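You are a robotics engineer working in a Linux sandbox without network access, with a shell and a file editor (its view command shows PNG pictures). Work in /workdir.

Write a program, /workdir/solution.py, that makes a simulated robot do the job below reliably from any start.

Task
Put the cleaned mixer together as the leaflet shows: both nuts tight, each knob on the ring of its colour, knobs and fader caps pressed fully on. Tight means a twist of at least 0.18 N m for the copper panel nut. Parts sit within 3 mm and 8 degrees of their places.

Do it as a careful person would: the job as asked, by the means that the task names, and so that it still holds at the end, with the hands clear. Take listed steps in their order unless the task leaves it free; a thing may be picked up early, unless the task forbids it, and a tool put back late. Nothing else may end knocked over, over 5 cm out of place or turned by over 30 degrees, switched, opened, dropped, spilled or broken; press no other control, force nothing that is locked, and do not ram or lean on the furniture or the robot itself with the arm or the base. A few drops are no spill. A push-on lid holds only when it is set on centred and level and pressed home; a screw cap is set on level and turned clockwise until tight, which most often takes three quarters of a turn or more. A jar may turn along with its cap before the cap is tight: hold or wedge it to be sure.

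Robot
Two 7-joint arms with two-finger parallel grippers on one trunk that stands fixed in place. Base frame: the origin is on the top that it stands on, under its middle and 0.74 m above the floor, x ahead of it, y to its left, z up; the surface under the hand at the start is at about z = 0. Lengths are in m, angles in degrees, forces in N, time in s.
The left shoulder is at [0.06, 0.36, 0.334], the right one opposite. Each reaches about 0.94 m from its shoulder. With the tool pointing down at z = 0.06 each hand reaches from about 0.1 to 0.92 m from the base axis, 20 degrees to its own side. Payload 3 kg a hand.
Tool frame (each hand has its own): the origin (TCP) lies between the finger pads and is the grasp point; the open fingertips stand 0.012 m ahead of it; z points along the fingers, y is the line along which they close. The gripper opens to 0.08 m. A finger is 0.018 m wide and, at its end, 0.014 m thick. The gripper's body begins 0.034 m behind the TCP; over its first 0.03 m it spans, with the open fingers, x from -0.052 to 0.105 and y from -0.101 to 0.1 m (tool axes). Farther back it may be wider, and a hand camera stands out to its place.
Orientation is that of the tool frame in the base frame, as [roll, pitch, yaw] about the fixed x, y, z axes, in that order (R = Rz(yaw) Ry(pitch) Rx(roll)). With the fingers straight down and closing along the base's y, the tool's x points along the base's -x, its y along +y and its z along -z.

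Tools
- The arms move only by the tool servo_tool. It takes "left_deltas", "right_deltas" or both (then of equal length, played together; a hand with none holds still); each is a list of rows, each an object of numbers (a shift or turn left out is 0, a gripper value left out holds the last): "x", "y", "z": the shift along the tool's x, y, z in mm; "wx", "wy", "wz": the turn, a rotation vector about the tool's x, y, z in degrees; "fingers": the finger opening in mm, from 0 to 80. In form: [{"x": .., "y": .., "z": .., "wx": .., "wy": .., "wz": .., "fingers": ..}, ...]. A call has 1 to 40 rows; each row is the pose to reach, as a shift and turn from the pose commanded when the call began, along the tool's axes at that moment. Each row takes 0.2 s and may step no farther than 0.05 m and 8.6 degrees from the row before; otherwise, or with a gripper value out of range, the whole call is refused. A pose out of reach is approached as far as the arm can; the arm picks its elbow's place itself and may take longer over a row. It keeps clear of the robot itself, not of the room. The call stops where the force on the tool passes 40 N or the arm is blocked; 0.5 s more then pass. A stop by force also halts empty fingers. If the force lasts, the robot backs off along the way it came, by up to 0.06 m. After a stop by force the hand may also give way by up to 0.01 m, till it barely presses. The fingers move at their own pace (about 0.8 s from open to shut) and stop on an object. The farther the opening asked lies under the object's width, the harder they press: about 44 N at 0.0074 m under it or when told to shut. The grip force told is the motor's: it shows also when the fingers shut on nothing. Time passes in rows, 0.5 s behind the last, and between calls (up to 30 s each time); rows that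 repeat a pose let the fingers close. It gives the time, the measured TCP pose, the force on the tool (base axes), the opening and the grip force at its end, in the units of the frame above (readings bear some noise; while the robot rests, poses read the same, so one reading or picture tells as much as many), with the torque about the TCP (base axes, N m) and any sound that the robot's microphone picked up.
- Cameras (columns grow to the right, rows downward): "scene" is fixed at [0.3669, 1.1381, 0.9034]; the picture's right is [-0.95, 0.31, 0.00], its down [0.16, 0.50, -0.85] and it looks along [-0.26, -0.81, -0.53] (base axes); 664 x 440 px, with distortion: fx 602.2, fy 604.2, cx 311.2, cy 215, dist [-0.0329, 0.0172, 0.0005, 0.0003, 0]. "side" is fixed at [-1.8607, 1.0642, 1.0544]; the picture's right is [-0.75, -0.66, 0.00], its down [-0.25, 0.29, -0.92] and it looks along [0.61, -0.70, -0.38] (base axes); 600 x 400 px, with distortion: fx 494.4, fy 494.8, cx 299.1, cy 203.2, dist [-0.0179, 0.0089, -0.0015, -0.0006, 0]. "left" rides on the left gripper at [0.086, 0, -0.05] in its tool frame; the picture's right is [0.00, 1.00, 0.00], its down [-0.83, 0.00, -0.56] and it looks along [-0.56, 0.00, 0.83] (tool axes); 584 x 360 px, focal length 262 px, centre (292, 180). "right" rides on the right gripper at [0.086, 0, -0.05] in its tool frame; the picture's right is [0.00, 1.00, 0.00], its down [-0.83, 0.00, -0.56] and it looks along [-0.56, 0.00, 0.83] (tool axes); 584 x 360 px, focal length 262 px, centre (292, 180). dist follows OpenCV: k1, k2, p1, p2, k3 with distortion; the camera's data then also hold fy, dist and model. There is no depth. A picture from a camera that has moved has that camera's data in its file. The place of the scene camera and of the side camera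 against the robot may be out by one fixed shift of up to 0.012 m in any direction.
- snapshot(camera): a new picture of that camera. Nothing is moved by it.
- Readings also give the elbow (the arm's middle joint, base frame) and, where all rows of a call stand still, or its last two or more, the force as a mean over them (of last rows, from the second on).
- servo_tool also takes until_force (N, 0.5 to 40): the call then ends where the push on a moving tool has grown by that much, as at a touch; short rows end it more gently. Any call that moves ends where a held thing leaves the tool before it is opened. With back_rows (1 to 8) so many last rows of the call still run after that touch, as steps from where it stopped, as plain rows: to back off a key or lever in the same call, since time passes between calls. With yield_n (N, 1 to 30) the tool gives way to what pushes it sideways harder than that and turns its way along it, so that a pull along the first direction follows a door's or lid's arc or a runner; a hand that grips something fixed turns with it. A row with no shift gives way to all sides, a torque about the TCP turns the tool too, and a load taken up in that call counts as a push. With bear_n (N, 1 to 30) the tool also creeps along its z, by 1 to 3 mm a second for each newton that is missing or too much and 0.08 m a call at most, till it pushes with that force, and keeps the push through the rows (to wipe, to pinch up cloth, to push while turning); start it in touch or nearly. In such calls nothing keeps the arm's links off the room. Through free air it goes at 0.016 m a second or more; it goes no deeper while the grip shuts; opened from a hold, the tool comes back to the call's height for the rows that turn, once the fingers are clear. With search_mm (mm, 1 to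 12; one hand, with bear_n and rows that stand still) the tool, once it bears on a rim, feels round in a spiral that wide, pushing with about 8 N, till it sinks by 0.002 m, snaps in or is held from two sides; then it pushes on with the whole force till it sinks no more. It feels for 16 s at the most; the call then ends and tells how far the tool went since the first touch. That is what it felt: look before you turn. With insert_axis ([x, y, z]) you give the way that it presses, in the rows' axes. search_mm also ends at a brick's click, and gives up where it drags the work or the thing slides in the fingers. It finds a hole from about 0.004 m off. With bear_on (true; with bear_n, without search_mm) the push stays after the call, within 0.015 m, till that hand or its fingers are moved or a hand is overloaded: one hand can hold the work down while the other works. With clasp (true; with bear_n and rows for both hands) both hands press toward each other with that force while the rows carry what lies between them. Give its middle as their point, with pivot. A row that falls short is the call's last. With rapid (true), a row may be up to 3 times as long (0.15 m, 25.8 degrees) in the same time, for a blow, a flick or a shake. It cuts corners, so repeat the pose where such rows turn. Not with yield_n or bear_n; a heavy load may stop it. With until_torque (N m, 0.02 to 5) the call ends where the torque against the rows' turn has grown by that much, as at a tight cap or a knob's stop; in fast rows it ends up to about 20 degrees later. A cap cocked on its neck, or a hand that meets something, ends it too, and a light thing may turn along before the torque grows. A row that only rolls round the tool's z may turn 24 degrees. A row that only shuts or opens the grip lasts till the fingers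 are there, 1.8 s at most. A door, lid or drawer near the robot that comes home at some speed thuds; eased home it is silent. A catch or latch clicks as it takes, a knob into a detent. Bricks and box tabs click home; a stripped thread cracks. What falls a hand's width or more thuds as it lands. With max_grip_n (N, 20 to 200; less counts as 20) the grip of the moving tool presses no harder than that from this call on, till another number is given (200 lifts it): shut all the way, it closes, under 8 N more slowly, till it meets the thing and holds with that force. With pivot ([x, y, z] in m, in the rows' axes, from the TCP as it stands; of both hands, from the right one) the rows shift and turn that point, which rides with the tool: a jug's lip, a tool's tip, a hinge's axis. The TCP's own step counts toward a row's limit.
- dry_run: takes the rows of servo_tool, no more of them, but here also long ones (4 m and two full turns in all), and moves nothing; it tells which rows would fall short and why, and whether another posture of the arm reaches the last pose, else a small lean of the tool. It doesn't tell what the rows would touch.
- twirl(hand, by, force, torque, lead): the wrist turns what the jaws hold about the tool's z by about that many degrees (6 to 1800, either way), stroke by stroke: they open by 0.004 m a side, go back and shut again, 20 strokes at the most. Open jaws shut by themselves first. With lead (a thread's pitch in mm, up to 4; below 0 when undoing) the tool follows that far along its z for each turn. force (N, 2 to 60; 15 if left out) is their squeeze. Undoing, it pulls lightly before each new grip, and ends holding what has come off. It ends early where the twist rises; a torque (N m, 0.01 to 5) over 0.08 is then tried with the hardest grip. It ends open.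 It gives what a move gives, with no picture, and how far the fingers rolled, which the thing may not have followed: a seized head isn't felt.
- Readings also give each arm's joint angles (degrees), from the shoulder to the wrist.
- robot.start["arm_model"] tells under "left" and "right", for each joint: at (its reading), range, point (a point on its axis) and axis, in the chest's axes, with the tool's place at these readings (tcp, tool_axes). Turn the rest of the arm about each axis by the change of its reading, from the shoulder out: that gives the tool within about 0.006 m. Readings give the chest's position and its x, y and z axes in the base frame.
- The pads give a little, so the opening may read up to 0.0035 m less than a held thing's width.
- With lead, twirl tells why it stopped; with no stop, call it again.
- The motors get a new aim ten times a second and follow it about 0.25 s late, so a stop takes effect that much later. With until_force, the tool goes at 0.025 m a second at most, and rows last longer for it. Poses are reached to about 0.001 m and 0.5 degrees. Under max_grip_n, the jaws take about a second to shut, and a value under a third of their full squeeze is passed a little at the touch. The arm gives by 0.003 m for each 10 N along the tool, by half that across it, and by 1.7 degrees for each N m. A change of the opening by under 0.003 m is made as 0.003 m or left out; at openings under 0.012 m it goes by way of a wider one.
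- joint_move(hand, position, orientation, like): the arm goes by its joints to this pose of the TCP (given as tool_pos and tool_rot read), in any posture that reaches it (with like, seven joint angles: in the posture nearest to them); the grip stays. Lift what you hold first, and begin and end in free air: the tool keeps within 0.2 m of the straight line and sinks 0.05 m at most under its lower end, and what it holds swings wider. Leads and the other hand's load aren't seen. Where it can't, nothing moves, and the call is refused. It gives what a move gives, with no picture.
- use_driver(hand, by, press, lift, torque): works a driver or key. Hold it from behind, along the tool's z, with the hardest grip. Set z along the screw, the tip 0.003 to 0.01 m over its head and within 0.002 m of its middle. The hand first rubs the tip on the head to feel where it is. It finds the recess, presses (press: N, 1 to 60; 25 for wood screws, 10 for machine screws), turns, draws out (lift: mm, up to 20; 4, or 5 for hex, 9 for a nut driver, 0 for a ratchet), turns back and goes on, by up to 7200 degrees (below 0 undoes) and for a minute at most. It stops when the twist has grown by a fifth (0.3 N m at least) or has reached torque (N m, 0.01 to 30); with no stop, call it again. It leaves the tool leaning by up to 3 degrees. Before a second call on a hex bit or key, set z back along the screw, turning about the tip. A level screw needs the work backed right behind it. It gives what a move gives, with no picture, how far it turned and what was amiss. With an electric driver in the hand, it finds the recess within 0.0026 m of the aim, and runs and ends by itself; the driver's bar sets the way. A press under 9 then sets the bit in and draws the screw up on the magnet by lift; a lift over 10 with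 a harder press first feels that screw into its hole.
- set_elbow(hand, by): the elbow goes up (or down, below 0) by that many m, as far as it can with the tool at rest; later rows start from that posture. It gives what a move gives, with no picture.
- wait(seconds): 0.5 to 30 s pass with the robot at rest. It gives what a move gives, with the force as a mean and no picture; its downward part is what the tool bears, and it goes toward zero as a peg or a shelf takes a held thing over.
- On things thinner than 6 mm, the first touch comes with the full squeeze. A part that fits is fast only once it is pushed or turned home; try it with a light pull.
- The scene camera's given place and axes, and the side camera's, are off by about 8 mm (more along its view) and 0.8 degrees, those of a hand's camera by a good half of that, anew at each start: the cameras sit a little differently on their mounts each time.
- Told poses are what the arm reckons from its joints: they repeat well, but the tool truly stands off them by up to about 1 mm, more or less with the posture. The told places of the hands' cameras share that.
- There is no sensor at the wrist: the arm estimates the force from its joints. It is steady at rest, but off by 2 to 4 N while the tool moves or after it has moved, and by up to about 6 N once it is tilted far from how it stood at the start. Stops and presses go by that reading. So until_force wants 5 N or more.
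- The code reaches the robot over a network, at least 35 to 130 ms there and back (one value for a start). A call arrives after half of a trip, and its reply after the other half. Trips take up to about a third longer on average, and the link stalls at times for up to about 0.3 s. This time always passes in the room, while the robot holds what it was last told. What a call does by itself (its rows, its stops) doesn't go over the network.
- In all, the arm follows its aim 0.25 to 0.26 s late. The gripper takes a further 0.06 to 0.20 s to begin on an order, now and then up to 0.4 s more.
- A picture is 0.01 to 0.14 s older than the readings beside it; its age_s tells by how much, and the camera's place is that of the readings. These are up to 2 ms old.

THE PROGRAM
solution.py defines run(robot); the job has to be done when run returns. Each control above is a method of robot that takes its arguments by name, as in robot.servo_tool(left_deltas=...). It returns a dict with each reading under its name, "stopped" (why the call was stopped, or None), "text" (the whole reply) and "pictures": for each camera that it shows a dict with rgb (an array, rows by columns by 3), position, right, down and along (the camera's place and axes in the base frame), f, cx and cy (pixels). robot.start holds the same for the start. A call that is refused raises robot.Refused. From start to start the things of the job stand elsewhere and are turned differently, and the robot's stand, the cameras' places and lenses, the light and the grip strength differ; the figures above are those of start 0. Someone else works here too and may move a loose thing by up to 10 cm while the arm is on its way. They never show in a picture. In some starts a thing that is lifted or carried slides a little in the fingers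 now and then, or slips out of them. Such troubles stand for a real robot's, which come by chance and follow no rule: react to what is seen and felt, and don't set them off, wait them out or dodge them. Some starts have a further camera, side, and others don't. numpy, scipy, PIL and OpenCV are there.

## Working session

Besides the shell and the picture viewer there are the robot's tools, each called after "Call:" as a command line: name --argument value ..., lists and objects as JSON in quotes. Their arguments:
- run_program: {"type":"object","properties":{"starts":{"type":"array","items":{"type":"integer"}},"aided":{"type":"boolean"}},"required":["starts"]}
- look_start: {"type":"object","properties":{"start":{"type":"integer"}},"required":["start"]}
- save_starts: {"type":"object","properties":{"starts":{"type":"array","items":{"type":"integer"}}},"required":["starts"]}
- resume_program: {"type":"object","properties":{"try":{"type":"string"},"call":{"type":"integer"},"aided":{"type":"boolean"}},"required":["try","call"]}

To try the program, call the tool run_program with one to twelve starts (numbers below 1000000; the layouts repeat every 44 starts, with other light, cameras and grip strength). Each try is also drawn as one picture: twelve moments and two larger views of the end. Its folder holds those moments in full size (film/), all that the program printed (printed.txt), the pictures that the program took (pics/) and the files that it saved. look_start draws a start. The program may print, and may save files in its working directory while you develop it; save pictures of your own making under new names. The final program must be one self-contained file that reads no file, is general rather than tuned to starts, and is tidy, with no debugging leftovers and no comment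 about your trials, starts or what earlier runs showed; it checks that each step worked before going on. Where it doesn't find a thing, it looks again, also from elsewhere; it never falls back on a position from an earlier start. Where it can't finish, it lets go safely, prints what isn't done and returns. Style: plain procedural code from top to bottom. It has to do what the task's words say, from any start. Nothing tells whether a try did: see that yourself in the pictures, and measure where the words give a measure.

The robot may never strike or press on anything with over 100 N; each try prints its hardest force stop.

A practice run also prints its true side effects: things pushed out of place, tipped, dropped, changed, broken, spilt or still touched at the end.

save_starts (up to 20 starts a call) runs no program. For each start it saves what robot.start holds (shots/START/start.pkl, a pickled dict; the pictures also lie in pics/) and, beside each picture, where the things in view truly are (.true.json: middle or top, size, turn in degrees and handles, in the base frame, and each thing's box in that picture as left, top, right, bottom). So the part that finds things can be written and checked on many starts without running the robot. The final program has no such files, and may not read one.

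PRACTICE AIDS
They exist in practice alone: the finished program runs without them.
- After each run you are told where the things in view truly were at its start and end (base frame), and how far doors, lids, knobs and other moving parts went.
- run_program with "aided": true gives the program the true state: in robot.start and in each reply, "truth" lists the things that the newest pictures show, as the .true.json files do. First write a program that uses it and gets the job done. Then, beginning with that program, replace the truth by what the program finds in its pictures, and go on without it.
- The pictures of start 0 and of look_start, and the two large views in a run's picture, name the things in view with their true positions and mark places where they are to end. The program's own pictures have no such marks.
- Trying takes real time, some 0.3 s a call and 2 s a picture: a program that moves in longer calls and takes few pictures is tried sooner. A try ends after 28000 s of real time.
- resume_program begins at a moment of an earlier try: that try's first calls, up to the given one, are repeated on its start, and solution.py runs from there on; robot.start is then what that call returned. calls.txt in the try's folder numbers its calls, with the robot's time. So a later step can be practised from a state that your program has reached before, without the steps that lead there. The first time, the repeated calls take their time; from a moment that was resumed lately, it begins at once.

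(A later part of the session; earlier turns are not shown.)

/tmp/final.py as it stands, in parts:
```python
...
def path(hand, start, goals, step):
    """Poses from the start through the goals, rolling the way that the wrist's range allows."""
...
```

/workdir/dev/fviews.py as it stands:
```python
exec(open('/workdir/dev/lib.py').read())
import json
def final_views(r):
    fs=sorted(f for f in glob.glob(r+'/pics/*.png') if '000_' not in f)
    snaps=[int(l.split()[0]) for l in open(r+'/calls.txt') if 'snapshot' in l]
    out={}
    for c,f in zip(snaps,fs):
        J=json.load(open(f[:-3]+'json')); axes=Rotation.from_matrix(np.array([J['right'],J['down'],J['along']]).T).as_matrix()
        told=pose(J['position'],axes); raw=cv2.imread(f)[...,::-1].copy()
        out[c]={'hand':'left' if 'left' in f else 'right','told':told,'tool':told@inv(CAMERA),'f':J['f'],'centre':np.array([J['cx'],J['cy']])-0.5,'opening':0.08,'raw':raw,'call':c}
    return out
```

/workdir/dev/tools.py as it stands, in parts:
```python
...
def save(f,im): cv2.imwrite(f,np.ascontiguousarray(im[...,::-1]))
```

Call:
run_program --starts '[416,417,418,419,420,421,422,423,424,425,426,427]'

```text
start 416: the program ran to its end; ended at 1242 s after 600 calls; force stops 0; side effects: none; picture: runs/081_start416/film.png
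truly, at the start (base frame, m): channel card middle [0.42, -0.17, 0.031], turned -90.0 degrees; channel card middle [0.452, -0.28, 0.031], turned 89.0 degrees; channel card middle [0.395, -0.388, 0.031], turned -123.0 degrees; mixer panel middle [0.41, 0.26, 0.04], turned -90.0 degrees; copper panel nut middle [0.248, 0.163, 0.019], turned 27.0 degrees; copper panel nut middle [0.226, 0.092, 0.019], turned 12.0 degrees; blue knob middle [0.243, -0.145, 0.021], turned 114.0 degrees; white knob middle [0.215, 0.03, 0.021], turned 173.0 degrees; fader cap middle [0.292, -0.101, 0.02], turned -16.0 degrees; blue knob middle [0.285, -0.199, 0.021], turned 109.0 degrees; white knob middle [0.272, 0.233, 0.021], turned 176.0 degrees; fader cap middle [0.246, -0.183, 0.02], turned -24.0 degrees; blue knob middle [0.182, -0.004, 0.008], turned 88.0 degrees; white knob middle [0.199, -0.337, 0.009], turned 164.0 degrees; fader cap middle [0.243, -0.37, 0.02], turned -42.0 degrees; mixer leaflet middle [0.645, 0.014, 0.133], turned -90.0 degrees
truly, at the end (base frame, m): channel card middle [0.418, 0.054, 0.049], turned -91.0 degrees; channel card middle [0.417, -0.001, 0.049], turned -91.0 degrees; channel card middle [0.416, -0.057, 0.049], turned -91.0 degrees; mixer panel middle [0.417, -0.001, 0.068], turned -91.0 degrees; copper panel nut middle [0.484, 0.089, 0.062], turned 55.0 degrees; copper panel nut middle [0.482, -0.093, 0.062], turned -35.0 degrees; blue knob middle [0.454, -0.057, 0.065], turned -158.0 degrees; white knob middle [0.419, -0.057, 0.065], turned -158.0 degrees; fader cap middle [0.376, -0.056, 0.064], turned -90.0 degrees; blue knob middle [0.455, -0.002, 0.065], turned 118.0 degrees; white knob middle [0.42, -0.001, 0.065], turned 84.0 degrees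; fader cap middle [0.377, 0.0, 0.064], turned 89.0 degrees; blue knob middle [0.456, 0.053, 0.065], turned 112.0 degrees; white knob middle [0.421, 0.054, 0.065], turned -23.0 degrees; fader cap middle [0.378, 0.054, 0.064], turned 90.0 degrees; door lever middle [0.664, 0.762, 0.281], turned to -0.0 degrees (shut 0.0, open 40.0)
truly, parts that move: door lever turns from 0 (shut) to 40 (open) degrees: -0 at the start, -0 to -0 on the way, -0 at the end
The mixer is put together.

start 417: the program ran to its end; ended at 1110 s after 528 calls; force stops 0; side effects: none; picture: runs/081_start417/film.png
truly, at the start (base frame, m): channel card middle [0.42, -0.17, 0.031], turned -90.0 degrees; channel card middle [0.42, -0.245, 0.031], turned 90.0 degrees; channel card middle [0.478, -0.392, 0.031], turned -176.0 degrees; mixer panel middle [0.41, 0.26, 0.04], turned -90.0 degrees; copper panel nut middle [0.226, 0.118, 0.019], turned 162.0 degrees; copper panel nut middle [0.248, 0.063, 0.019], turned 86.0 degrees; blue knob middle [0.171, -0.289, 0.009], turned 36.0 degrees; white knob middle [0.225, 0.213, 0.021], turned -179.0 degrees; fader cap middle [0.297, 0.116, 0.02], turned 129.0 degrees; blue knob middle [0.3, -0.084, 0.021], turned -104.0 degrees; white knob middle [0.212, -0.032, 0.021], turned -172.0 degrees; fader cap middle [0.186, -0.219, 0.007], turned -36.0 degrees; blue knob middle [0.277, 0.308, 0.021], turned -128.0 degrees; white knob middle [0.275, -0.329, 0.021], turned 68.0 degrees; fader cap middle [0.295, -0.377, 0.02], turned -179.0 degrees; mixer leaflet middle [0.644, -0.014, 0.133], turned -91.0 degrees
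truly, at the end (base frame, m): channel card middle [0.416, 0.055, 0.049], turned -90.0 degrees; channel card middle [0.415, 0.0, 0.049], turned -91.0 degrees; channel card middle [0.415, -0.055, 0.049], turned -91.0 degrees; mixer panel middle [0.415, 0.0, 0.068], turned -91.0 degrees; copper panel nut middle [0.483, 0.09, 0.062], turned -171.0 degrees; copper panel nut middle [0.481, -0.092, 0.062], turned 52.0 degrees; blue knob middle [0.454, 0.054, 0.065], turned 122.0 degrees; white knob middle [0.418, 0.0, 0.065], turned 135.0 degrees; fader cap middle [0.375, -0.054, 0.064], turned 90.0 degrees; blue knob middle [0.453, -0.055, 0.065], turned -87.0 degrees; white knob middle [0.418, -0.055, 0.065], turned 171.0 degrees; fader cap middle [0.376, 0.055, 0.064], turned 89.0 degrees; blue knob middle [0.453, 0.0, 0.065], turned -159.0 degrees; white knob middle [0.419, 0.055, 0.065], turned -164.0 degrees; fader cap middle [0.375, 0.0, 0.064], turned -91.0 degrees; door lever middle [0.664, 0.762, 0.281], turned to -0.0 degrees (shut 0.0, open 40.0)
truly, parts that move: door lever turns from 0 (shut) to 40 (open) degrees: -0 at the start, -0 to -0 on the way, -0 at the end
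The mixer is put together.

start 418: the program ran to its end; ended at 1141 s after 546 calls; force stops 1, the hardest at 40 N; side effects: none; picture: runs/081_start418/film.png
truly, at the start (base frame, m): channel card middle [0.42, -0.17, 0.031], turned -90.0 degrees; channel card middle [0.42, -0.245, 0.031], turned 90.0 degrees; channel card middle [0.429, -0.382, 0.031], turned 165.0 degrees; mixer panel middle [0.41, 0.26, 0.04], turned -90.0 degrees; copper panel nut middle [0.27, 0.259, 0.019], turned -50.0 degrees; copper panel nut middle [0.225, 0.078, 0.019], turned 66.0 degrees; blue knob middle [0.189, 0.139, 0.008], turned -92.0 degrees; white knob middle [0.168, -0.041, 0.009], turned -86.0 degrees; fader cap middle [0.214, -0.007, 0.02], turned 7.0 degrees; blue knob middle [0.261, 0.002, 0.021], turned -58.0 degrees; white knob middle [0.179, -0.134, 0.009], turned -92.0 degrees; fader cap middle [0.196, 0.012, 0.007], turned 83.0 degrees; blue knob middle [0.279, 0.082, 0.021], turned -67.0 degrees; white knob middle [0.225, -0.162, 0.021], turned -155.0 degrees; fader cap middle [0.242, -0.332, 0.02], turned 19.0 degrees; mixer leaflet middle [0.637, 0.016, 0.133], turned -90.0 degrees
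truly, at the end (base frame, m): channel card middle [0.417, 0.056, 0.049], turned -91.0 degrees; channel card middle [0.417, 0.0, 0.049], turned -91.0 degrees; channel card middle [0.416, -0.055, 0.049], turned -90.0 degrees; mixer panel middle [0.417, 0.0, 0.068], turned -91.0 degrees; copper panel nut middle [0.483, 0.091, 0.062], turned -21.0 degrees; copper panel nut middle [0.481, -0.091, 0.062], turned 8.0 degrees; blue knob middle [0.455, 0.055, 0.065], turned -68.0 degrees; white knob middle [0.419, -0.055, 0.065], turned -114.0 degrees; fader cap middle [0.377, 0.056, 0.064], turned -90.0 degrees; blue knob middle [0.454, -0.055, 0.065], turned -61.0 degrees; white knob middle [0.42, 0.056, 0.065], turned -65.0 degrees; fader cap middle [0.377, 0.001, 0.064], turned 89.0 degrees; blue knob middle [0.455, 0.0, 0.065], turned -100.0 degrees; white knob middle [0.42, 0.0, 0.065], turned -67.0 degrees; fader cap middle [0.376, -0.055, 0.064], turned 90.0 degrees; work shorts middle [0.228, -0.82, 0.003], its own corners (two of the hem, then the upper outer ends) [[-0.01, -0.503, 0.006], [-0.01, -1.137, 0.006], [0.47, -1.018, 0.007], [0.469, -0.625, 0.011]], the middle of its top edge [0.47, -0.82, 0.002], 100% lying open
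The mixer is put together.

start 419: the program ran to its end; ended at 1176 s after 565 calls; force stops 0; side effects: none; picture: runs/081_start419/film.png
truly, at the start (base frame, m): channel card middle [0.37, -0.17, 0.031], turned -90.0 degrees; channel card middle [0.257, -0.249, 0.031], turned 80.0 degrees; channel card middle [0.444, -0.27, 0.031], turned -55.0 degrees; mixer panel middle [0.36, 0.26, 0.04], turned -90.0 degrees; copper panel nut middle [0.193, 0.127, 0.019], turned 96.0 degrees; copper panel nut middle [0.145, 0.28, 0.012], turned 89.0 degrees; blue knob middle [0.14, 0.1, 0.008], turned 102.0 degrees; white knob middle [0.172, 0.027, 0.021], turned 30.0 degrees; fader cap middle [0.123, -0.178, 0.008], turned 25.0 degrees; blue knob middle [0.238, 0.111, 0.021], turned -46.0 degrees; white knob middle [0.149, -0.236, 0.009], turned -25.0 degrees; fader cap middle [0.166, -0.184, 0.02], turned -154.0 degrees; blue knob middle [0.141, 0.14, 0.009], turned 63.0 degrees; white knob middle [0.217, -0.083, 0.021], turned 6.0 degrees; fader cap middle [0.128, -0.096, 0.008], turned -149.0 degrees; mixer leaflet middle [0.593, 0.097, 0.133], turned -88.0 degrees
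truly, at the end (base frame, m): channel card middle [0.366, 0.055, 0.049], turned -90.0 degrees; channel card middle [0.366, -0.056, 0.049], turned -90.0 degrees; channel card middle [0.366, -0.001, 0.049], turned -90.0 degrees; mixer panel middle [0.366, 0.0, 0.068], turned -90.0 degrees; copper panel nut middle [0.431, -0.091, 0.062], turned 45.0 degrees; copper panel nut middle [0.432, 0.091, 0.062], turned 24.0 degrees; blue knob middle [0.404, 0.055, 0.065], turned 67.0 degrees; white knob middle [0.369, -0.001, 0.065], turned 120.0 degrees; fader cap middle [0.326, 0.054, 0.064], turned 91.0 degrees; blue knob middle [0.404, -0.056, 0.065], turned -151.0 degrees; white knob middle [0.369, 0.055, 0.065], turned -25.0 degrees; fader cap middle [0.326, 0.0, 0.064], turned -89.0 degrees; blue knob middle [0.404, -0.001, 0.065], turned 49.0 degrees; white knob middle [0.369, -0.056, 0.065], turned 81.0 degrees; fader cap middle [0.326, -0.056, 0.064], turned -90.0 degrees; work shorts middle [0.178, -0.82, 0.003], its own corners (two of the hem, then the upper outer ends) [[-0.06, -0.503, 0.006], [-0.06, -1.137, 0.006], [0.42, -1.018, 0.007], [0.419, -0.625, 0.011]], the middle of its top edge [0.42, -0.82, 0.002], 100% lying open
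truly, parts that move: door lever turns from 0 (shut) to 40 (open) degrees: -0 at the start, -0 to -0 on the way, -0 at the end
The mixer is put together.

start 420: the program ran to its end; ended at 1156 s after 564 calls; force stops 0; side effects: none; picture: runs/081_start420/film.png
truly, at the start (base frame, m): channel card middle [0.42, -0.27, 0.031], turned -90.0 degrees; channel card middle [0.373, -0.338, 0.031], turned 86.0 degrees; channel card middle [0.409, -0.451, 0.031], turned 151.0 degrees; mixer panel middle [0.41, 0.16, 0.04], turned -90.0 degrees; copper panel nut middle [0.285, 0.043, 0.019], turned -144.0 degrees; copper panel nut middle [0.26, 0.25, 0.019], turned 92.0 degrees; blue knob middle [0.177, -0.139, 0.009], turned 107.0 degrees; white knob middle [0.27, 0.196, 0.021], turned -36.0 degrees; fader cap middle [0.232, -0.468, 0.02], turned -57.0 degrees; blue knob middle [0.24, 0.025, 0.021], turned -16.0 degrees; white knob middle [0.173, -0.19, 0.009], turned 101.0 degrees; fader cap middle [0.191, -0.279, 0.007], turned 65.0 degrees; blue knob middle [0.169, 0.115, 0.009], turned -103.0 degrees; white knob middle [0.242, -0.19, 0.021], turned -95.0 degrees; fader cap middle [0.24, -0.381, 0.02], turned -29.0 degrees; mixer leaflet middle [0.635, -0.082, 0.133], turned -90.0 degrees
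truly, at the end (base frame, m): channel card middle [0.416, -0.045, 0.049], turned -91.0 degrees; channel card middle [0.416, -0.1, 0.049], turned -91.0 degrees; channel card middle [0.415, -0.154, 0.049], turned -90.0 degrees; mixer panel middle [0.415, -0.1, 0.068], turned -91.0 degrees; copper panel nut middle [0.481, -0.192, 0.062], turned 162.0 degrees; copper panel nut middle [0.482, -0.01, 0.062], turned 119.0 degrees; blue knob middle [0.454, -0.045, 0.065], turned -149.0 degrees; white knob middle [0.418, -0.154, 0.065], turned -126.0 degrees; fader cap middle [0.375, -0.154, 0.064], turned 89.0 degrees; blue knob middle [0.453, -0.154, 0.065], turned -19.0 degrees; white knob middle [0.419, -0.045, 0.065], turned -169.0 degrees; fader cap middle [0.376, -0.044, 0.064], turned -91.0 degrees; blue knob middle [0.454, -0.101, 0.065], turned -149.0 degrees; white knob middle [0.419, -0.1, 0.065], turned -10.0 degrees; fader cap middle [0.376, -0.1, 0.064], turned 89.0 degrees; door lever middle [0.664, 0.661, 0.281], turned to -0.0 degrees (shut 0.0, open 40.0)
truly, parts that move: door lever turns from 0 (shut) to 40 (open) degrees: -0 at the start, -0 to -0 on the way, -0 at the end
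The mixer is put together.

start 421: the program ran to its end; ended at 1319 s after 605 calls; force stops 0; side effects: none; picture: runs/081_start421/film.png
truly, at the start (base frame, m): channel card middle [0.42, -0.17, 0.031], turned -90.0 degrees; channel card middle [0.42, -0.245, 0.031], turned 90.0 degrees; channel card middle [0.425, -0.393, 0.031], turned 155.0 degrees; mixer panel middle [0.41, 0.26, 0.04], turned -90.0 degrees; copper panel nut middle [0.198, 0.205, 0.01], turned 168.0 degrees; copper panel nut middle [0.177, 0.132, 0.007], turned -89.0 degrees; blue knob middle [0.177, 0.046, 0.009], turned 45.0 degrees; white knob middle [0.214, -0.035, 0.021], turned 142.0 degrees; fader cap middle [0.186, 0.092, 0.011], turned 89.0 degrees; blue knob middle [0.258, 0.279, 0.021], turned -168.0 degrees; white knob middle [0.252, 0.352, 0.021], turned -77.0 degrees; fader cap middle [0.283, -0.368, 0.02], turned 111.0 degrees; blue knob middle [0.247, -0.254, 0.021], turned 173.0 degrees; white knob middle [0.189, -0.167, 0.009], turned -35.0 degrees; fader cap middle [0.198, -0.303, 0.008], turned 149.0 degrees; mixer case middle [0.415, 0.0, 0.037], turned -90.0 degrees
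truly, at the end (base frame, m): channel card middle [0.417, 0.056, 0.049], turned -90.0 degrees; channel card middle [0.416, 0.001, 0.049], turned -90.0 degrees; channel card middle [0.417, -0.054, 0.049], turned -90.0 degrees; mixer panel middle [0.417, 0.002, 0.068], turned -90.0 degrees; copper panel nut middle [0.482, 0.092, 0.062], turned -168.0 degrees; copper panel nut middle [0.482, -0.09, 0.062], turned -64.0 degrees; blue knob middle [0.455, -0.054, 0.065], turned 45.0 degrees; white knob middle [0.42, -0.054, 0.065], turned 122.0 degrees; fader cap middle [0.377, 0.056, 0.064], turned 90.0 degrees; blue knob middle [0.455, 0.056, 0.065], turned 87.0 degrees; white knob middle [0.42, 0.056, 0.065], turned 107.0 degrees; fader cap middle [0.377, -0.054, 0.064], turned -90.0 degrees; blue knob middle [0.454, 0.001, 0.065], turned -81.0 degrees; white knob middle [0.419, 0.001, 0.065], turned 130.0 degrees; fader cap middle [0.376, 0.001, 0.064], turned -91.0 degrees; work shorts middle [0.228, -0.82, 0.003], its own corners (two of the hem, then the upper outer ends) [[-0.01, -0.503, 0.006], [-0.009, -1.137, 0.006], [0.47, -1.018, 0.007], [0.469, -0.625, 0.011]], the middle of its top edge [0.47, -0.82, 0.002], 100% lying open
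The mixer is put together.

start 422: the program ran to its end; ended at 1072 s after 502 calls; force stops 0; side effects: none; picture: runs/081_start422/film.png
truly, at the start (base frame, m): channel card middle [0.398, -0.202, 0.031], turned -104.0 degrees; channel card middle [0.429, -0.387, 0.031], turned -94.0 degrees; channel card middle [0.42, -0.32, 0.031], turned -90.0 degrees; mixer panel middle [0.41, 0.26, 0.04], turned -90.0 degrees; copper panel nut middle [0.241, 0.129, 0.019], turned 15.0 degrees; copper panel nut middle [0.223, 0.319, 0.019], turned 51.0 degrees; blue knob middle [0.23, -0.116, 0.021], turned -62.0 degrees; white knob middle [0.268, 0.217, 0.021], turned 89.0 degrees; fader cap middle [0.273, 0.039, 0.02], turned 56.0 degrees; blue knob middle [0.245, -0.071, 0.021], turned 121.0 degrees; white knob middle [0.276, 0.294, 0.021], turned 108.0 degrees; fader cap middle [0.194, -0.209, 0.011], turned 84.0 degrees; blue knob middle [0.302, 0.233, 0.021], turned 175.0 degrees; white knob middle [0.308, -0.08, 0.021], turned 100.0 degrees; fader cap middle [0.166, -0.106, 0.008], turned -96.0 degrees; mixer leaflet middle [0.646, 0.046, 0.133], turned -90.0 degrees
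truly, at the end (base frame, m): channel card middle [0.415, 0.056, 0.049], turned -90.0 degrees; channel card middle [0.415, -0.054, 0.049], turned -90.0 degrees; channel card middle [0.415, 0.001, 0.049], turned -90.0 degrees; mixer panel middle [0.415, 0.001, 0.068], turned -90.0 degrees; copper panel nut middle [0.48, -0.091, 0.062], turned -34.0 degrees; copper panel nut middle [0.482, 0.091, 0.062], turned -90.0 degrees; blue knob middle [0.453, 0.001, 0.065], turned 27.0 degrees; white knob middle [0.418, 0.001, 0.065], turned 59.0 degrees; fader cap middle [0.375, -0.053, 0.064], turned -91.0 degrees; blue knob middle [0.453, -0.054, 0.065], turned 135.0 degrees; white knob middle [0.418, 0.056, 0.065], turned 73.0 degrees; fader cap middle [0.375, 0.056, 0.064], turned -91.0 degrees; blue knob middle [0.453, 0.055, 0.065], turned 100.0 degrees; white knob middle [0.418, -0.054, 0.065], turned 99.0 degrees; fader cap middle [0.375, 0.002, 0.064], turned -90.0 degrees; door lever middle [0.664, 0.761, 0.281], turned to -0.0 degrees (shut 0.0, open 40.0)
truly, parts that move: door lever turns from 0 (shut) to 40 (open) degrees: -0 at the start, -0 to -0 on the way, -0 at the end
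The mixer is put together.

start 423: the program ran to its end; ended at 1232 s after 583 calls; force stops 0; side effects: none; picture: runs/081_start423/film.png
truly, at the start (base frame, m): channel card middle [0.42, -0.17, 0.031], turned -90.0 degrees; channel card middle [0.385, -0.267, 0.031], turned 113.0 degrees; channel card middle [0.356, -0.394, 0.031], turned 109.0 degrees; mixer panel middle [0.41, 0.26, 0.04], turned -90.0 degrees; copper panel nut middle [0.259, 0.316, 0.019], turned -33.0 degrees; copper panel nut middle [0.289, -0.042, 0.019], turned 58.0 degrees; blue knob middle [0.175, 0.085, 0.009], turned 120.0 degrees; white knob middle [0.237, 0.089, 0.021], turned 57.0 degrees; fader cap middle [0.231, -0.121, 0.02], turned -116.0 degrees; blue knob middle [0.197, 0.232, 0.009], turned 42.0 degrees; white knob middle [0.229, -0.261, 0.021], turned -155.0 degrees; fader cap middle [0.176, -0.155, 0.008], turned 29.0 degrees; blue knob middle [0.185, -0.24, 0.009], turned -97.0 degrees; white knob middle [0.183, 0.011, 0.008], turned 87.0 degrees; fader cap middle [0.224, -0.153, 0.02], turned 91.0 degrees; mixer leaflet middle [0.636, 0.048, 0.133], turned -90.0 degrees
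truly, at the end (base frame, m): channel card middle [0.417, 0.056, 0.049], turned -90.0 degrees; channel card middle [0.417, 0.001, 0.049], turned -90.0 degrees; channel card middle [0.417, -0.054, 0.049], turned -90.0 degrees; mixer panel middle [0.417, 0.001, 0.068], turned -90.0 degrees; copper panel nut middle [0.482, 0.092, 0.062], turned -41.0 degrees; copper panel nut middle [0.482, -0.09, 0.062], turned 51.0 degrees; blue knob middle [0.455, -0.054, 0.065], turned 119.0 degrees; white knob middle [0.42, -0.054, 0.065], turned -32.0 degrees; fader cap middle [0.377, -0.054, 0.064], turned -90.0 degrees; blue knob middle [0.455, 0.001, 0.065], turned 41.0 degrees; white knob middle [0.42, 0.056, 0.065], turned -35.0 degrees; fader cap middle [0.377, 0.056, 0.064], turned 90.0 degrees; blue knob middle [0.455, 0.056, 0.065], turned 67.0 degrees; white knob middle [0.42, 0.001, 0.065], turned 24.0 degrees; fader cap middle [0.377, 0.001, 0.064], turned -90.0 degrees; door lever middle [0.664, 0.762, 0.281], turned to -0.0 degrees (shut 0.0, open 40.0)
truly, parts that move: door lever turns from 0 (shut) to 40 (open) degrees: -0 at the start, -0 to -0 on the way, -0 at the end
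The mixer is put together.

start 424: the program ran to its end; ended at 948 s after 484 calls; force stops 0; side effects: none; picture: runs/081_start424/film.png
truly, at the start (base frame, m): channel card middle [0.42, -0.17, 0.031], turned -90.0 degrees; channel card middle [0.42, -0.245, 0.031], turned 90.0 degrees; channel card middle [0.414, -0.392, 0.031], turned -147.0 degrees; mixer panel middle [0.41, 0.26, 0.04], turned -90.0 degrees; copper panel nut middle [0.27, 0.278, 0.019], turned -5.0 degrees; copper panel nut middle [0.197, 0.127, 0.007], turned 176.0 degrees; blue knob middle [0.23, 0.025, 0.021], turned 96.0 degrees; white knob middle [0.29, 0.056, 0.021], turned -119.0 degrees; fader cap middle [0.274, -0.376, 0.02], turned 112.0 degrees; blue knob middle [0.231, -0.009, 0.021], turned -30.0 degrees; white knob middle [0.18, -0.062, 0.009], turned -20.0 degrees; fader cap middle [0.306, -0.218, 0.02], turned 98.0 degrees; blue knob middle [0.217, -0.294, 0.021], turned -98.0 degrees; white knob middle [0.221, -0.227, 0.021], turned 121.0 degrees; fader cap middle [0.27, -0.175, 0.02], turned -175.0 degrees; mixer leaflet middle [0.639, 0.017, 0.133], turned -89.0 degrees
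truly, at the end (base frame, m): channel card middle [0.417, 0.052, 0.049], turned -91.0 degrees; channel card middle [0.417, -0.002, 0.049], turned -91.0 degrees; channel card middle [0.415, -0.057, 0.049], turned -91.0 degrees; mixer panel middle [0.417, -0.002, 0.068], turned -91.0 degrees; copper panel nut middle [0.484, 0.088, 0.062], turned 14.0 degrees; copper panel nut middle [0.48, -0.094, 0.062], turned -166.0 degrees; blue knob middle [0.454, -0.003, 0.065], turned 66.0 degrees; white knob middle [0.418, -0.057, 0.065], turned -107.0 degrees; fader cap middle [0.377, 0.053, 0.064], turned 89.0 degrees; blue knob middle [0.453, -0.058, 0.065], turned -75.0 degrees; white knob middle [0.42, -0.003, 0.065], turned 9.0 degrees; fader cap middle [0.375, -0.057, 0.064], turned 89.0 degrees; blue knob middle [0.455, 0.052, 0.065], turned 34.0 degrees; white knob middle [0.42, 0.052, 0.065], turned 120.0 degrees; fader cap middle [0.377, -0.002, 0.064], turned -92.0 degrees; door lever middle [0.664, 0.761, 0.281], turned to -0.0 degrees (shut 0.0, open 40.0)
truly, parts that move: door lever turns from 0 (shut) to 40 (open) degrees: -0 at the start, -0 to -0 on the way, -0 at the end
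The mixer is put together.

start 425: the program ran to its end; ended at 1026 s after 491 calls; force stops 0; side effects: none; picture: runs/081_start425/film.png
truly, at the start (base frame, m): channel card middle [0.42, -0.17, 0.031], turned -90.0 degrees; channel card middle [0.42, -0.245, 0.031], turned 90.0 degrees; channel card middle [0.452, -0.34, 0.031], turned 59.0 degrees; mixer panel middle [0.41, 0.26, 0.04], turned -90.0 degrees; copper panel nut middle [0.268, 0.317, 0.019], turned 118.0 degrees; copper panel nut middle [0.26, 0.033, 0.019], turned -138.0 degrees; blue knob middle [0.172, -0.219, 0.009], turned 152.0 degrees; white knob middle [0.168, 0.159, 0.009], turned -35.0 degrees; fader cap middle [0.245, -0.307, 0.02], turned 83.0 degrees; blue knob middle [0.189, 0.287, 0.009], turned -31.0 degrees; white knob middle [0.278, 0.194, 0.021], turned -8.0 degrees; fader cap middle [0.19, -0.072, 0.008], turned -82.0 degrees; blue knob middle [0.281, -0.078, 0.021], turned 28.0 degrees; white knob middle [0.187, -0.006, 0.009], turned -29.0 degrees; fader cap middle [0.265, -0.037, 0.02], turned -115.0 degrees; mixer leaflet middle [0.633, 0.002, 0.133], turned -90.0 degrees
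truly, at the end (base frame, m): channel card middle [0.417, 0.055, 0.049], turned -91.0 degrees; channel card middle [0.416, 0.0, 0.049], turned -91.0 degrees; channel card middle [0.414, -0.055, 0.049], turned -91.0 degrees; mixer panel middle [0.416, 0.0, 0.068], turned -91.0 degrees; copper panel nut middle [0.483, 0.09, 0.062], turned 115.0 degrees; copper panel nut middle [0.48, -0.092, 0.062], turned -169.0 degrees; blue knob middle [0.454, -0.001, 0.065], turned -106.0 degrees; white knob middle [0.419, 0.0, 0.065], turned -66.0 degrees; fader cap middle [0.377, 0.055, 0.064], turned -91.0 degrees; blue knob middle [0.455, 0.054, 0.065], turned 159.0 degrees; white knob middle [0.417, -0.055, 0.065], turned -24.0 degrees; fader cap middle [0.376, 0.0, 0.064], turned 88.0 degrees; blue knob middle [0.452, -0.056, 0.065], turned 42.0 degrees; white knob middle [0.42, 0.055, 0.065], turned 163.0 degrees; fader cap middle [0.374, -0.054, 0.064], turned -91.0 degrees; door lever middle [0.664, 0.761, 0.281], turned to -0.0 degrees (shut 0.0, open 40.0)
truly, parts that move: door lever turns from 0 (shut) to 40 (open) degrees: -0 at the start, -0 to -0 on the way, -0 at the end
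The mixer is put together.

start 426: the program ran to its end; ended at 1128 s after 535 calls; force stops 0; side effects: none; picture: runs/081_start426/film.png
truly, at the start (base frame, m): channel card middle [0.395, -0.155, 0.031], turned 101.0 degrees; channel card middle [0.42, -0.245, 0.031], turned 90.0 degrees; channel card middle [0.376, -0.404, 0.031], turned -41.0 degrees; mixer panel middle [0.41, 0.26, 0.04], turned -90.0 degrees; copper panel nut middle [0.29, 0.254, 0.019], turned 93.0 degrees; copper panel nut middle [0.186, 0.052, 0.007], turned 85.0 degrees; blue knob middle [0.22, -0.306, 0.021], turned 91.0 degrees; white knob middle [0.165, 0.253, 0.009], turned 165.0 degrees; fader cap middle [0.256, -0.111, 0.02], turned 165.0 degrees; blue knob middle [0.255, -0.328, 0.021], turned -108.0 degrees; white knob middle [0.218, -0.201, 0.021], turned 122.0 degrees; fader cap middle [0.3, -0.091, 0.02], turned 112.0 degrees; blue knob middle [0.243, 0.063, 0.021], turned -56.0 degrees; white knob middle [0.302, 0.049, 0.021], turned 104.0 degrees; fader cap middle [0.194, -0.045, 0.007], turned -138.0 degrees; mixer leaflet middle [0.639, -0.001, 0.133], turned -90.0 degrees
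truly, at the end (base frame, m): channel card middle [0.416, 0.054, 0.049], turned -90.0 degrees; channel card middle [0.416, -0.001, 0.049], turned -90.0 degrees; channel card middle [0.415, -0.056, 0.049], turned -91.0 degrees; mixer panel middle [0.416, -0.001, 0.068], turned -91.0 degrees; copper panel nut middle [0.483, 0.09, 0.062], turned 129.0 degrees; copper panel nut middle [0.482, -0.092, 0.062], turned 98.0 degrees; blue knob middle [0.454, 0.054, 0.065], turned -134.0 degrees; white knob middle [0.419, 0.054, 0.065], turned 60.0 degrees; fader cap middle [0.376, -0.001, 0.064], turned -90.0 degrees; blue knob middle [0.454, -0.002, 0.065], turned 26.0 degrees; white knob middle [0.419, -0.001, 0.065], turned 152.0 degrees; fader cap middle [0.375, -0.055, 0.064], turned 89.0 degrees; blue knob middle [0.453, -0.056, 0.065], turned -57.0 degrees; white knob middle [0.418, -0.056, 0.065], turned 117.0 degrees; fader cap middle [0.376, 0.054, 0.064], turned -90.0 degrees; work shorts middle [0.228, -0.82, 0.003], its own corners (two of the hem, then the upper outer ends) [[-0.01, -0.503, 0.006], [-0.009, -1.137, 0.006], [0.47, -1.018, 0.007], [0.469, -0.625, 0.011]], the middle of its top edge [0.47, -0.82, 0.002], 100% lying open
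The mixer is put together.

start 427: the program ran to its end; ended at 1055 s after 513 calls; force stops 0; side effects: none; picture: runs/081_start427/film.png
truly, at the start (base frame, m): channel card middle [0.42, -0.17, 0.031], turned -90.0 degrees; channel card middle [0.42, -0.245, 0.031], turned 90.0 degrees; channel card middle [0.462, -0.412, 0.029], turned -61.0 degrees; mixer panel middle [0.41, 0.26, 0.04], turned -90.0 degrees; copper panel nut middle [0.232, 0.096, 0.019], turned 134.0 degrees; copper panel nut middle [0.229, 0.24, 0.019], turned -145.0 degrees; blue knob middle [0.225, -0.304, 0.021], turned -123.0 degrees; white knob middle [0.165, 0.119, 0.009], turned 124.0 degrees; fader cap middle [0.199, -0.223, 0.007], turned 112.0 degrees; blue knob middle [0.18, -0.004, 0.009], turned 70.0 degrees; white knob middle [0.174, 0.249, 0.009], turned 89.0 degrees; fader cap middle [0.22, -0.167, 0.02], turned 0.0 degrees; blue knob middle [0.303, -0.08, 0.021], turned -141.0 degrees; white knob middle [0.232, 0.151, 0.021], turned -79.0 degrees; fader cap middle [0.262, -0.38, 0.02], turned 86.0 degrees; mixer leaflet middle [0.644, 0.044, 0.133], turned -90.0 degrees
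truly, at the end (base frame, m): channel card middle [0.416, 0.057, 0.049], turned -91.0 degrees; channel card middle [0.415, 0.001, 0.049], turned -91.0 degrees; channel card middle [0.414, -0.054, 0.049], turned -91.0 degrees; mixer panel middle [0.415, 0.001, 0.068], turned -91.0 degrees; copper panel nut middle [0.479, -0.091, 0.062], turned 83.0 degrees; copper panel nut middle [0.482, 0.091, 0.062], turned -118.0 degrees; blue knob middle [0.454, 0.056, 0.065], turned 12.0 degrees; white knob middle [0.418, 0.001, 0.065], turned 98.0 degrees; fader cap middle [0.376, 0.058, 0.064], turned -91.0 degrees; blue knob middle [0.452, -0.055, 0.065], turned 69.0 degrees; white knob middle [0.419, 0.057, 0.065], turned -47.0 degrees; fader cap middle [0.374, -0.053, 0.064], turned 89.0 degrees; blue knob middle [0.453, 0.001, 0.065], turned -157.0 degrees; white knob middle [0.417, -0.054, 0.065], turned -169.0 degrees; fader cap middle [0.375, 0.001, 0.064], turned -91.0 degrees; door lever middle [0.664, 0.762, 0.281], turned to -0.0 degrees (shut 0.0, open 40.0)
truly, parts that move: door lever turns from 0 (shut) to 40 (open) degrees: -0 at the start, -0 to -0 on the way, -0 at the end
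The mixer is put together.
```

```bash
cd /workdir && md5sum solution.py old/final_081.py && python3 dev/closing.py 081; ls runs | grep '^081' | head -20
```

```text
4c35b892e87669c8139d1e9e6d91c248  solution.py
4c35b892e87669c8139d1e9e6d91c248  old/final_081.py
081_start416 0.97 0.9 0.6 0.3 0.6 0.5 1.0 0.5 0.5 1.1 0.8 0.7 max 1.1 waits 1
081_start417 0.97 1.0 0.1 0.3 0.2 0.3 0.2 0.3 0.3 0.3 0.3 0.7 max 1.0 waits 0
081_start418 0.93 0.5 0.0 0.2 0.2 0.3 0.2 0.1 0.7 0.5 0.3 1.0 max 1.0 waits 0
081_start419 0.97 0.5 0.1 0.6 0.5 0.4 0.7 0.3 0.5 0.5 0.2 0.4 max 0.7 waits 0
081_start420 0.96 0.9 0.7 1.0 0.9 0.2 0.8 0.6 0.6 0.6 0.9 0.2 max 1.0 waits 0
081_start421 0.95 0.8 0.8 0.6 0.8 0.9 0.9 1.1 0.3 1.0 0.3 0.4 max 1.1 waits 1
081_start422 0.97 1.1 0.5 0.6 0.6 0.1 0.4 0.4 0.1 0.4 0.4 0.3 max 1.1 waits 0
081_start423 0.94 1.0 0.2 0.4 0.5 0.3 0.6 0.3 0.1 0.6 0.1 0.4 max 1.0 waits 1
081_start424 0.95 0.4 0.9 0.2 0.2 0.4 0.6 0.4 0.3 0.4 0.2 0.5 max 0.9 waits 0
081_start425 0.96 0.0 0.9 1.2 0.2 0.1 0.9 0.2 0.4 1.1 0.1 0.0 max 1.2 waits 0
081_start426 0.96 0.7 0.9 0.2 0.3 0.2 0.6 0.6 0.5 0.2 0.3 0.2 max 0.9 waits 0
081_start427 0.96 0.4 0.9 0.2 0.6 0.9 0.4 0.3 1.4 0.2 0.6 1.1 max 1.4 waits 0
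081_start416
081_start417
081_start418
081_start419
081_start420
081_start421
081_start422
081_start423
081_start424
081_start425
081_start426
081_start427
```

```bash
cd /workdir && wc -l solution.py && for d in runs/081_*; do echo "== $d"; cat $d/printed.txt; grep -c . $d/calls.txt; grep -c 'wait' $d/calls.txt; done; ls runs/081_start418
```

```text
1962 solution.py
== runs/081_start416
The mixer is put together.
600
1
== runs/081_start417
The mixer is put together.
528
0
== runs/081_start418
The mixer is put together.
546
0
== runs/081_start419
The mixer is put together.
565
0
== runs/081_start420
The mixer is put together.
564
0
== runs/081_start421
The mixer is put together.
605
1
== runs/081_start422
The mixer is put together.
502
0
== runs/081_start423
The mixer is put together.
583
1
== runs/081_start424
The mixer is put together.
484
0
== runs/081_start425
The mixer is put together.
491
0
== runs/081_start426
The mixer is put together.
535
0
== runs/081_start427
The mixer is put together.
513
0
calls.txt
film
film.png
pics
printed.txt
solution.py
```

```bash
cd /workdir && grep -n 'robot.wait\|\.wait(' -B14 -A10 solution.py | head -120; for s in 416 421 423; do echo == $s; grep -n -B4 -A3 'wait' runs/081_start$s/calls.txt | cut -c1-260; done; echo == 418; grep -n -i 'stop\|force' runs/081_start418/calls.txt | cut -c1-200 | head -20
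```

```text
1456-    return 'missed'
1457-
1458-
1459-def carry(robot, grasp, thing, goal):
1460-    """Takes the held thing to above the tool's goal; tells whether it got there."""
1461-    for _ in range(2):
1462-        stop = travel(robot, grasp['hand'], goal, thing, grasp['held'])
1463-        if not stop or not still_held(robot, grasp):
1464-            break
1465-    return not stop and still_held(robot, grasp)
1466-
1467-
1468-def still_held(robot, grasp):
1469-    if abs(opening(grasp['hand']) - grasp['width']) > 2.5 * MM:
1470:        NOW.update(robot.wait(seconds=0.5))
1471-    return holding(grasp['hand'])
1472-
1473-
1474-def let_go(robot, grasp, play=9 * MM):
1475-    hand = grasp['hand']
1476-    grip(robot, hand, opening(hand) + play, max_grip_n=200)
1477-    rise(robot, hand, 0.045)
1478-
1479-
1480-def free_places(part, room, radius):
== 416
103-103 168.1 s snapshot
104-104 169.3 s servo_tool
105-105 170.9 s servo_tool
106-106 172.1 s servo_tool
107:107 173.3 s wait
108-108 174.7 s servo_tool
109-109 176.2 s servo_tool
110-110 178.6 s servo_tool
== 421
158-158 287.3 s servo_tool
159-159 288.8 s servo_tool
160-160 290.8 s servo_tool
161-161 292.0 s servo_tool
162:162 293.1 s wait
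163-163 294.2 s servo_tool
164-164 297.4 s servo_tool
165-165 300.5 s servo_tool
== 423
127-127 216.1 s snapshot
128-128 217.4 s servo_tool
129-129 218.5 s servo_tool
130-130 219.7 s servo_tool
131:131 220.8 s wait
132-132 222.0 s servo_tool
133-133 223.4 s servo_tool
134-134 226.1 s servo_tool
== 418
```

View /workdir/runs/081_start416/film.png

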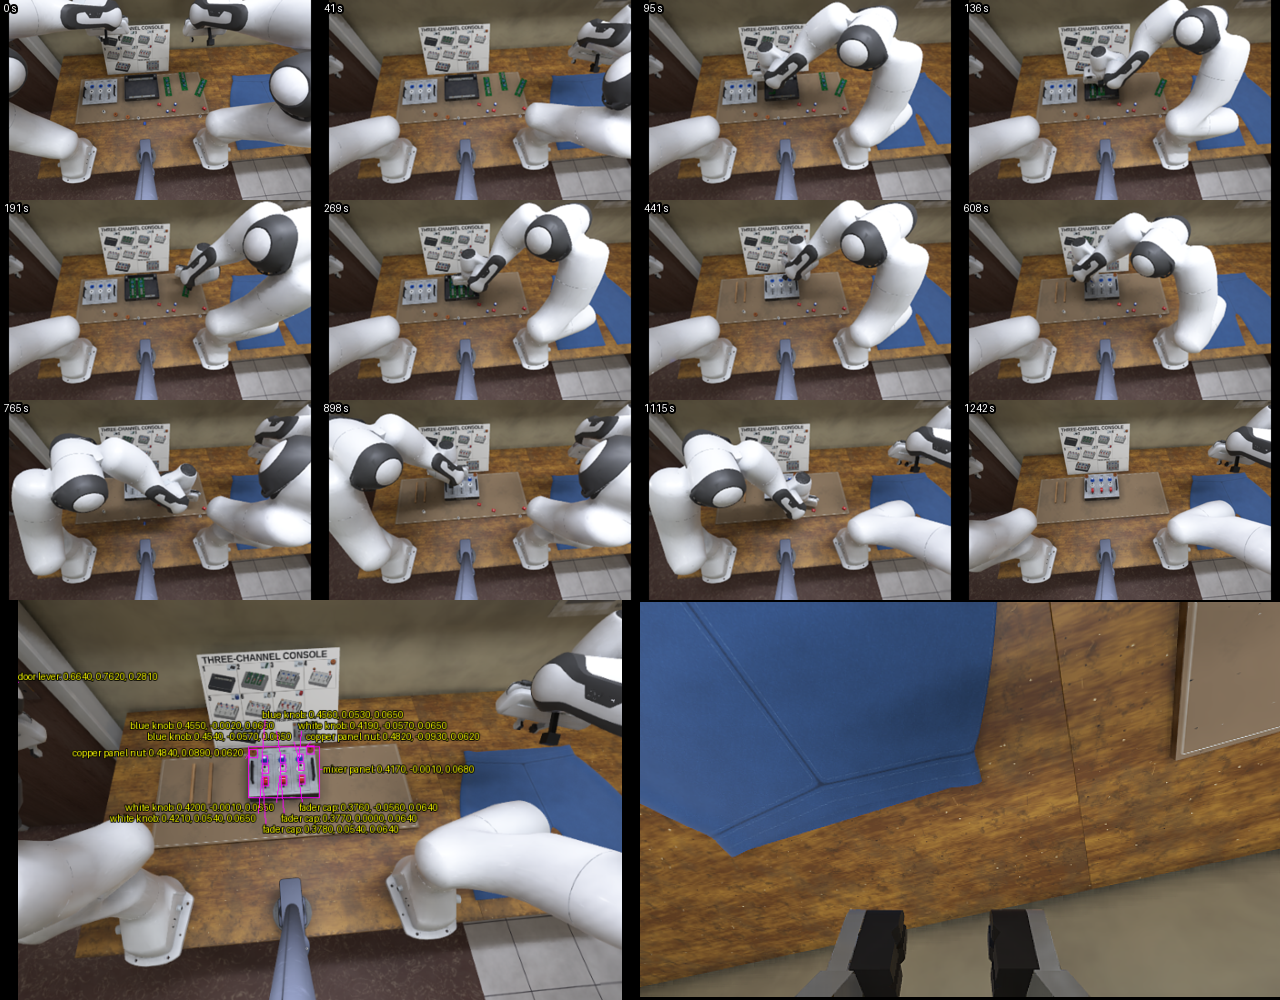

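```bash
cd /workdir && for p in "416 107" "421 162" "423 131"; do set -- $p; echo == $1; sed -n "$(( $2 - 8 )),$(( $2 + 22 ))p" runs/081_start$1/calls.txt | tr '\n' ';'; echo; echo "snapshots before: $(head -$2 runs/081_start$1/calls.txt | grep -c snapshot)"; ls runs/081_start$1/pics | grep png | head -150 | tr '\n' ' '; echo; done
```

```text
== 416
99 161.6 s servo_tool;100 164.8 s servo_tool;101 166.1 s servo_tool;102 167.9 s servo_tool;103 168.1 s snapshot;104 169.3 s servo_tool;105 170.9 s servo_tool;106 172.1 s servo_tool;107 173.3 s wait;108 174.7 s servo_tool;109 176.2 s servo_tool;110 178.6 s servo_tool;111 178.8 s snapshot;112 180.6 s servo_tool;113 180.7 s snapshot;114 182.3 s servo_tool;115 182.5 s snapshot;116 183.9 s servo_tool;117 184.1 s snapshot;118 186.8 s servo_tool;119 187.0 s snapshot;120 189.0 s dry_run;121 191.1 s servo_tool;122 191.3 s snapshot;123 191.7 s dry_run;124 192.7 s servo_tool;125 196.0 s servo_tool;126 197.3 s servo_tool;127 199.1 s servo_tool;128 199.3 s snapshot;129 200.5 s servo_tool;
snapshots before: 31
000_left.png 000_right.png 000_scene.png 000_side.png 002_left.png 003_right.png 005_left.png 006_right.png 012_left.png 014_left.png 017_left.png 021_left.png 024_left.png 026_left.png 033_right.png 035_right.png 038_right.png 042_right.png 045_right.png 047_right.png 051_right.png 053_right.png 057_right.png 064_right.png 068_right.png 071_right.png 081_right.png 085_right.png 092_right.png 097_right.png 100_right.png 104_right.png 116_right.png 119_right.png 126_right.png 135_right.png 138_right.png 140_right.png 142_right.png 144_right.png 148_right.png 154_right.png 158_right.png 161_right.png 164_right.png 167_right.png 172_right.png 174_right.png 181_right.png 183_right.png 185_right.png 187_right.png 190_right.png 193_right.png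 199_right.png 203_right.png 206_right.png 209_right.png 218_right.png 223_left.png 230_left.png 233_left.png 237_left.png 245_left.png 248_left.png 250_left.png 257_right.png 259_right.png 263_right.png 271_right.png 342_right.png 349_right.png 425_left.png 433_left.png 444_left.png 452_left.png 468_left.png 483_left.png 498_left.png 506_left.png 516_left.png 523_left.png 540_right.png 547_right.png 562_left.png 577_left.png 585_left.png 596_left.png 604_left.png 615_left.png 622_left.png 634_left.png 641_left.png 653_left.png 655_left.png 
== 421
154 277.0 s snapshot;155 281.6 s dry_run;156 282.6 s servo_tool;157 285.9 s servo_tool;158 287.3 s servo_tool;159 288.8 s servo_tool;160 290.8 s servo_tool;161 292.0 s servo_tool;162 293.1 s wait;163 294.2 s servo_tool;164 297.4 s servo_tool;165 300.5 s servo_tool;166 303.6 s servo_tool;167 306.6 s servo_tool;168 306.7 s snapshot;169 308.9 s servo_tool;170 308.9 s snapshot;171 314.4 s dry_run;172 316.3 s servo_tool;173 316.4 s snapshot;174 320.2 s dry_run;175 321.2 s servo_tool;176 324.6 s servo_tool;177 326.0 s servo_tool;178 327.5 s servo_tool;179 329.9 s servo_tool;180 330.0 s snapshot;181 331.3 s servo_tool;182 331.9 s dry_run;183 334.6 s servo_tool;184 338.1 s servo_tool;
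snapshots before: 42
000_left.png 000_right.png 000_scene.png 000_side.png 002_left.png 003_right.png 005_left.png 006_right.png 013_left.png 016_left.png 018_left.png 022_left.png 025_left.png 027_left.png 034_right.png 036_right.png 039_right.png 043_right.png 046_right.png 048_right.png 052_right.png 059_right.png 063_right.png 066_right.png 076_right.png 080_right.png 087_right.png 092_right.png 095_right.png 107_right.png 110_right.png 117_right.png 121_right.png 124_right.png 127_right.png 138_right.png 144_left.png 150_left.png 154_left.png 157_left.png 166_left.png 168_left.png 170_left.png 178_right.png 180_right.png 185_right.png 201_left.png 203_left.png 206_left.png 214_left.png 225_left.png 233_left.png 310_right.png 325_right.png 332_right.png 402_right.png 410_right.png 426_left.png 433_left.png 452_right.png 459_right.png 473_right.png 480_right.png 496_left.png 504_left.png 521_right.png 529_right.png 548_left.png 557_left.png 568_left.png 583_left.png 590_left.png 599_left.png 601_left.png 610_right.png 627_left.png 641_left.png 649_left.png 658_left.png 660_left.png 
== 423
123 208.5 s servo_tool;124 211.9 s servo_tool;125 213.5 s servo_tool;126 216.0 s servo_tool;127 216.1 s snapshot;128 217.4 s servo_tool;129 218.5 s servo_tool;130 219.7 s servo_tool;131 220.8 s wait;132 222.0 s servo_tool;133 223.4 s servo_tool;134 226.1 s servo_tool;135 226.1 s snapshot;136 229.3 s servo_tool;137 229.4 s snapshot;138 231.4 s servo_tool;139 231.4 s snapshot;140 232.9 s servo_tool;141 233.0 s snapshot;142 234.3 s servo_tool;143 234.4 s snapshot;144 235.6 s servo_tool;145 235.7 s snapshot;146 235.9 s dry_run;147 239.2 s servo_tool;148 239.3 s snapshot;149 239.4 s dry_run;150 240.9 s servo_tool;151 244.3 s servo_tool;152 245.7 s servo_tool;153 247.5 s servo_tool;
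snapshots before: 33
000_left.png 000_right.png 000_scene.png 000_side.png 002_left.png 003_right.png 005_left.png 006_right.png 012_left.png 014_left.png 017_left.png 021_left.png 024_left.png 026_left.png 033_right.png 035_right.png 038_right.png 042_right.png 045_right.png 047_right.png 051_right.png 058_right.png 062_right.png 065_right.png 075_right.png 083_left.png 090_left.png 095_left.png 098_left.png 108_left.png 115_right.png 122_right.png 127_right.png 130_right.png 140_right.png 147_left.png 154_left.png 163_left.png 165_left.png 168_left.png 170_left.png 172_left.png 174_left.png 177_left.png 184_left.png 187_left.png 190_left.png 198_left.png 200_left.png 202_left.png 209_right.png 211_right.png 215_right.png 223_right.png 234_right.png 241_right.png 314_right.png 322_right.png 392_right.png 400_right.png 410_right.png 418_right.png 434_left.png 442_left.png 458_right.png 465_right.png 477_right.png 483_left.png 485_left.png 488_left.png 503_left.png 517_left.png 530_left.png 544_left.png 552_left.png 565_left.png 572_left.png 583_left.png 590_left.png 600_left.png 609_left.png 619_left.png 626_left.png 635_left.png 637_left.png 
```

```bash
cd /workdir && python3 - <<'E'
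from PIL import Image, ImageDraw
import glob, os
rows=[]
for s,n in ((416,31),(421,42),(423,33)):
    fs=[f for f in sorted(glob.glob(f'runs/081_start{s}/pics/*.png')) if not os.path.basename(f).startswith('000')]
    rows.append([(s,f) for f in fs[n-1:n+3]])
W,H=438,270
im=Image.new('RGB',(W*4,H*3))
for r,row in enumerate(rows):
    for c,(s,f) in enumerate(row):
        t=Image.open(f).convert('RGB').resize((W,H))
        ImageDraw.Draw(t).text((4,4),f'{s} {os.path.basename(f)} '+('before' if c==0 else 'after'),fill=(255,255,0))
        im.paste(t,(c*W,r*H))
im.save('/tmp/slips_081.png')
E
```

```text
(no output)
```

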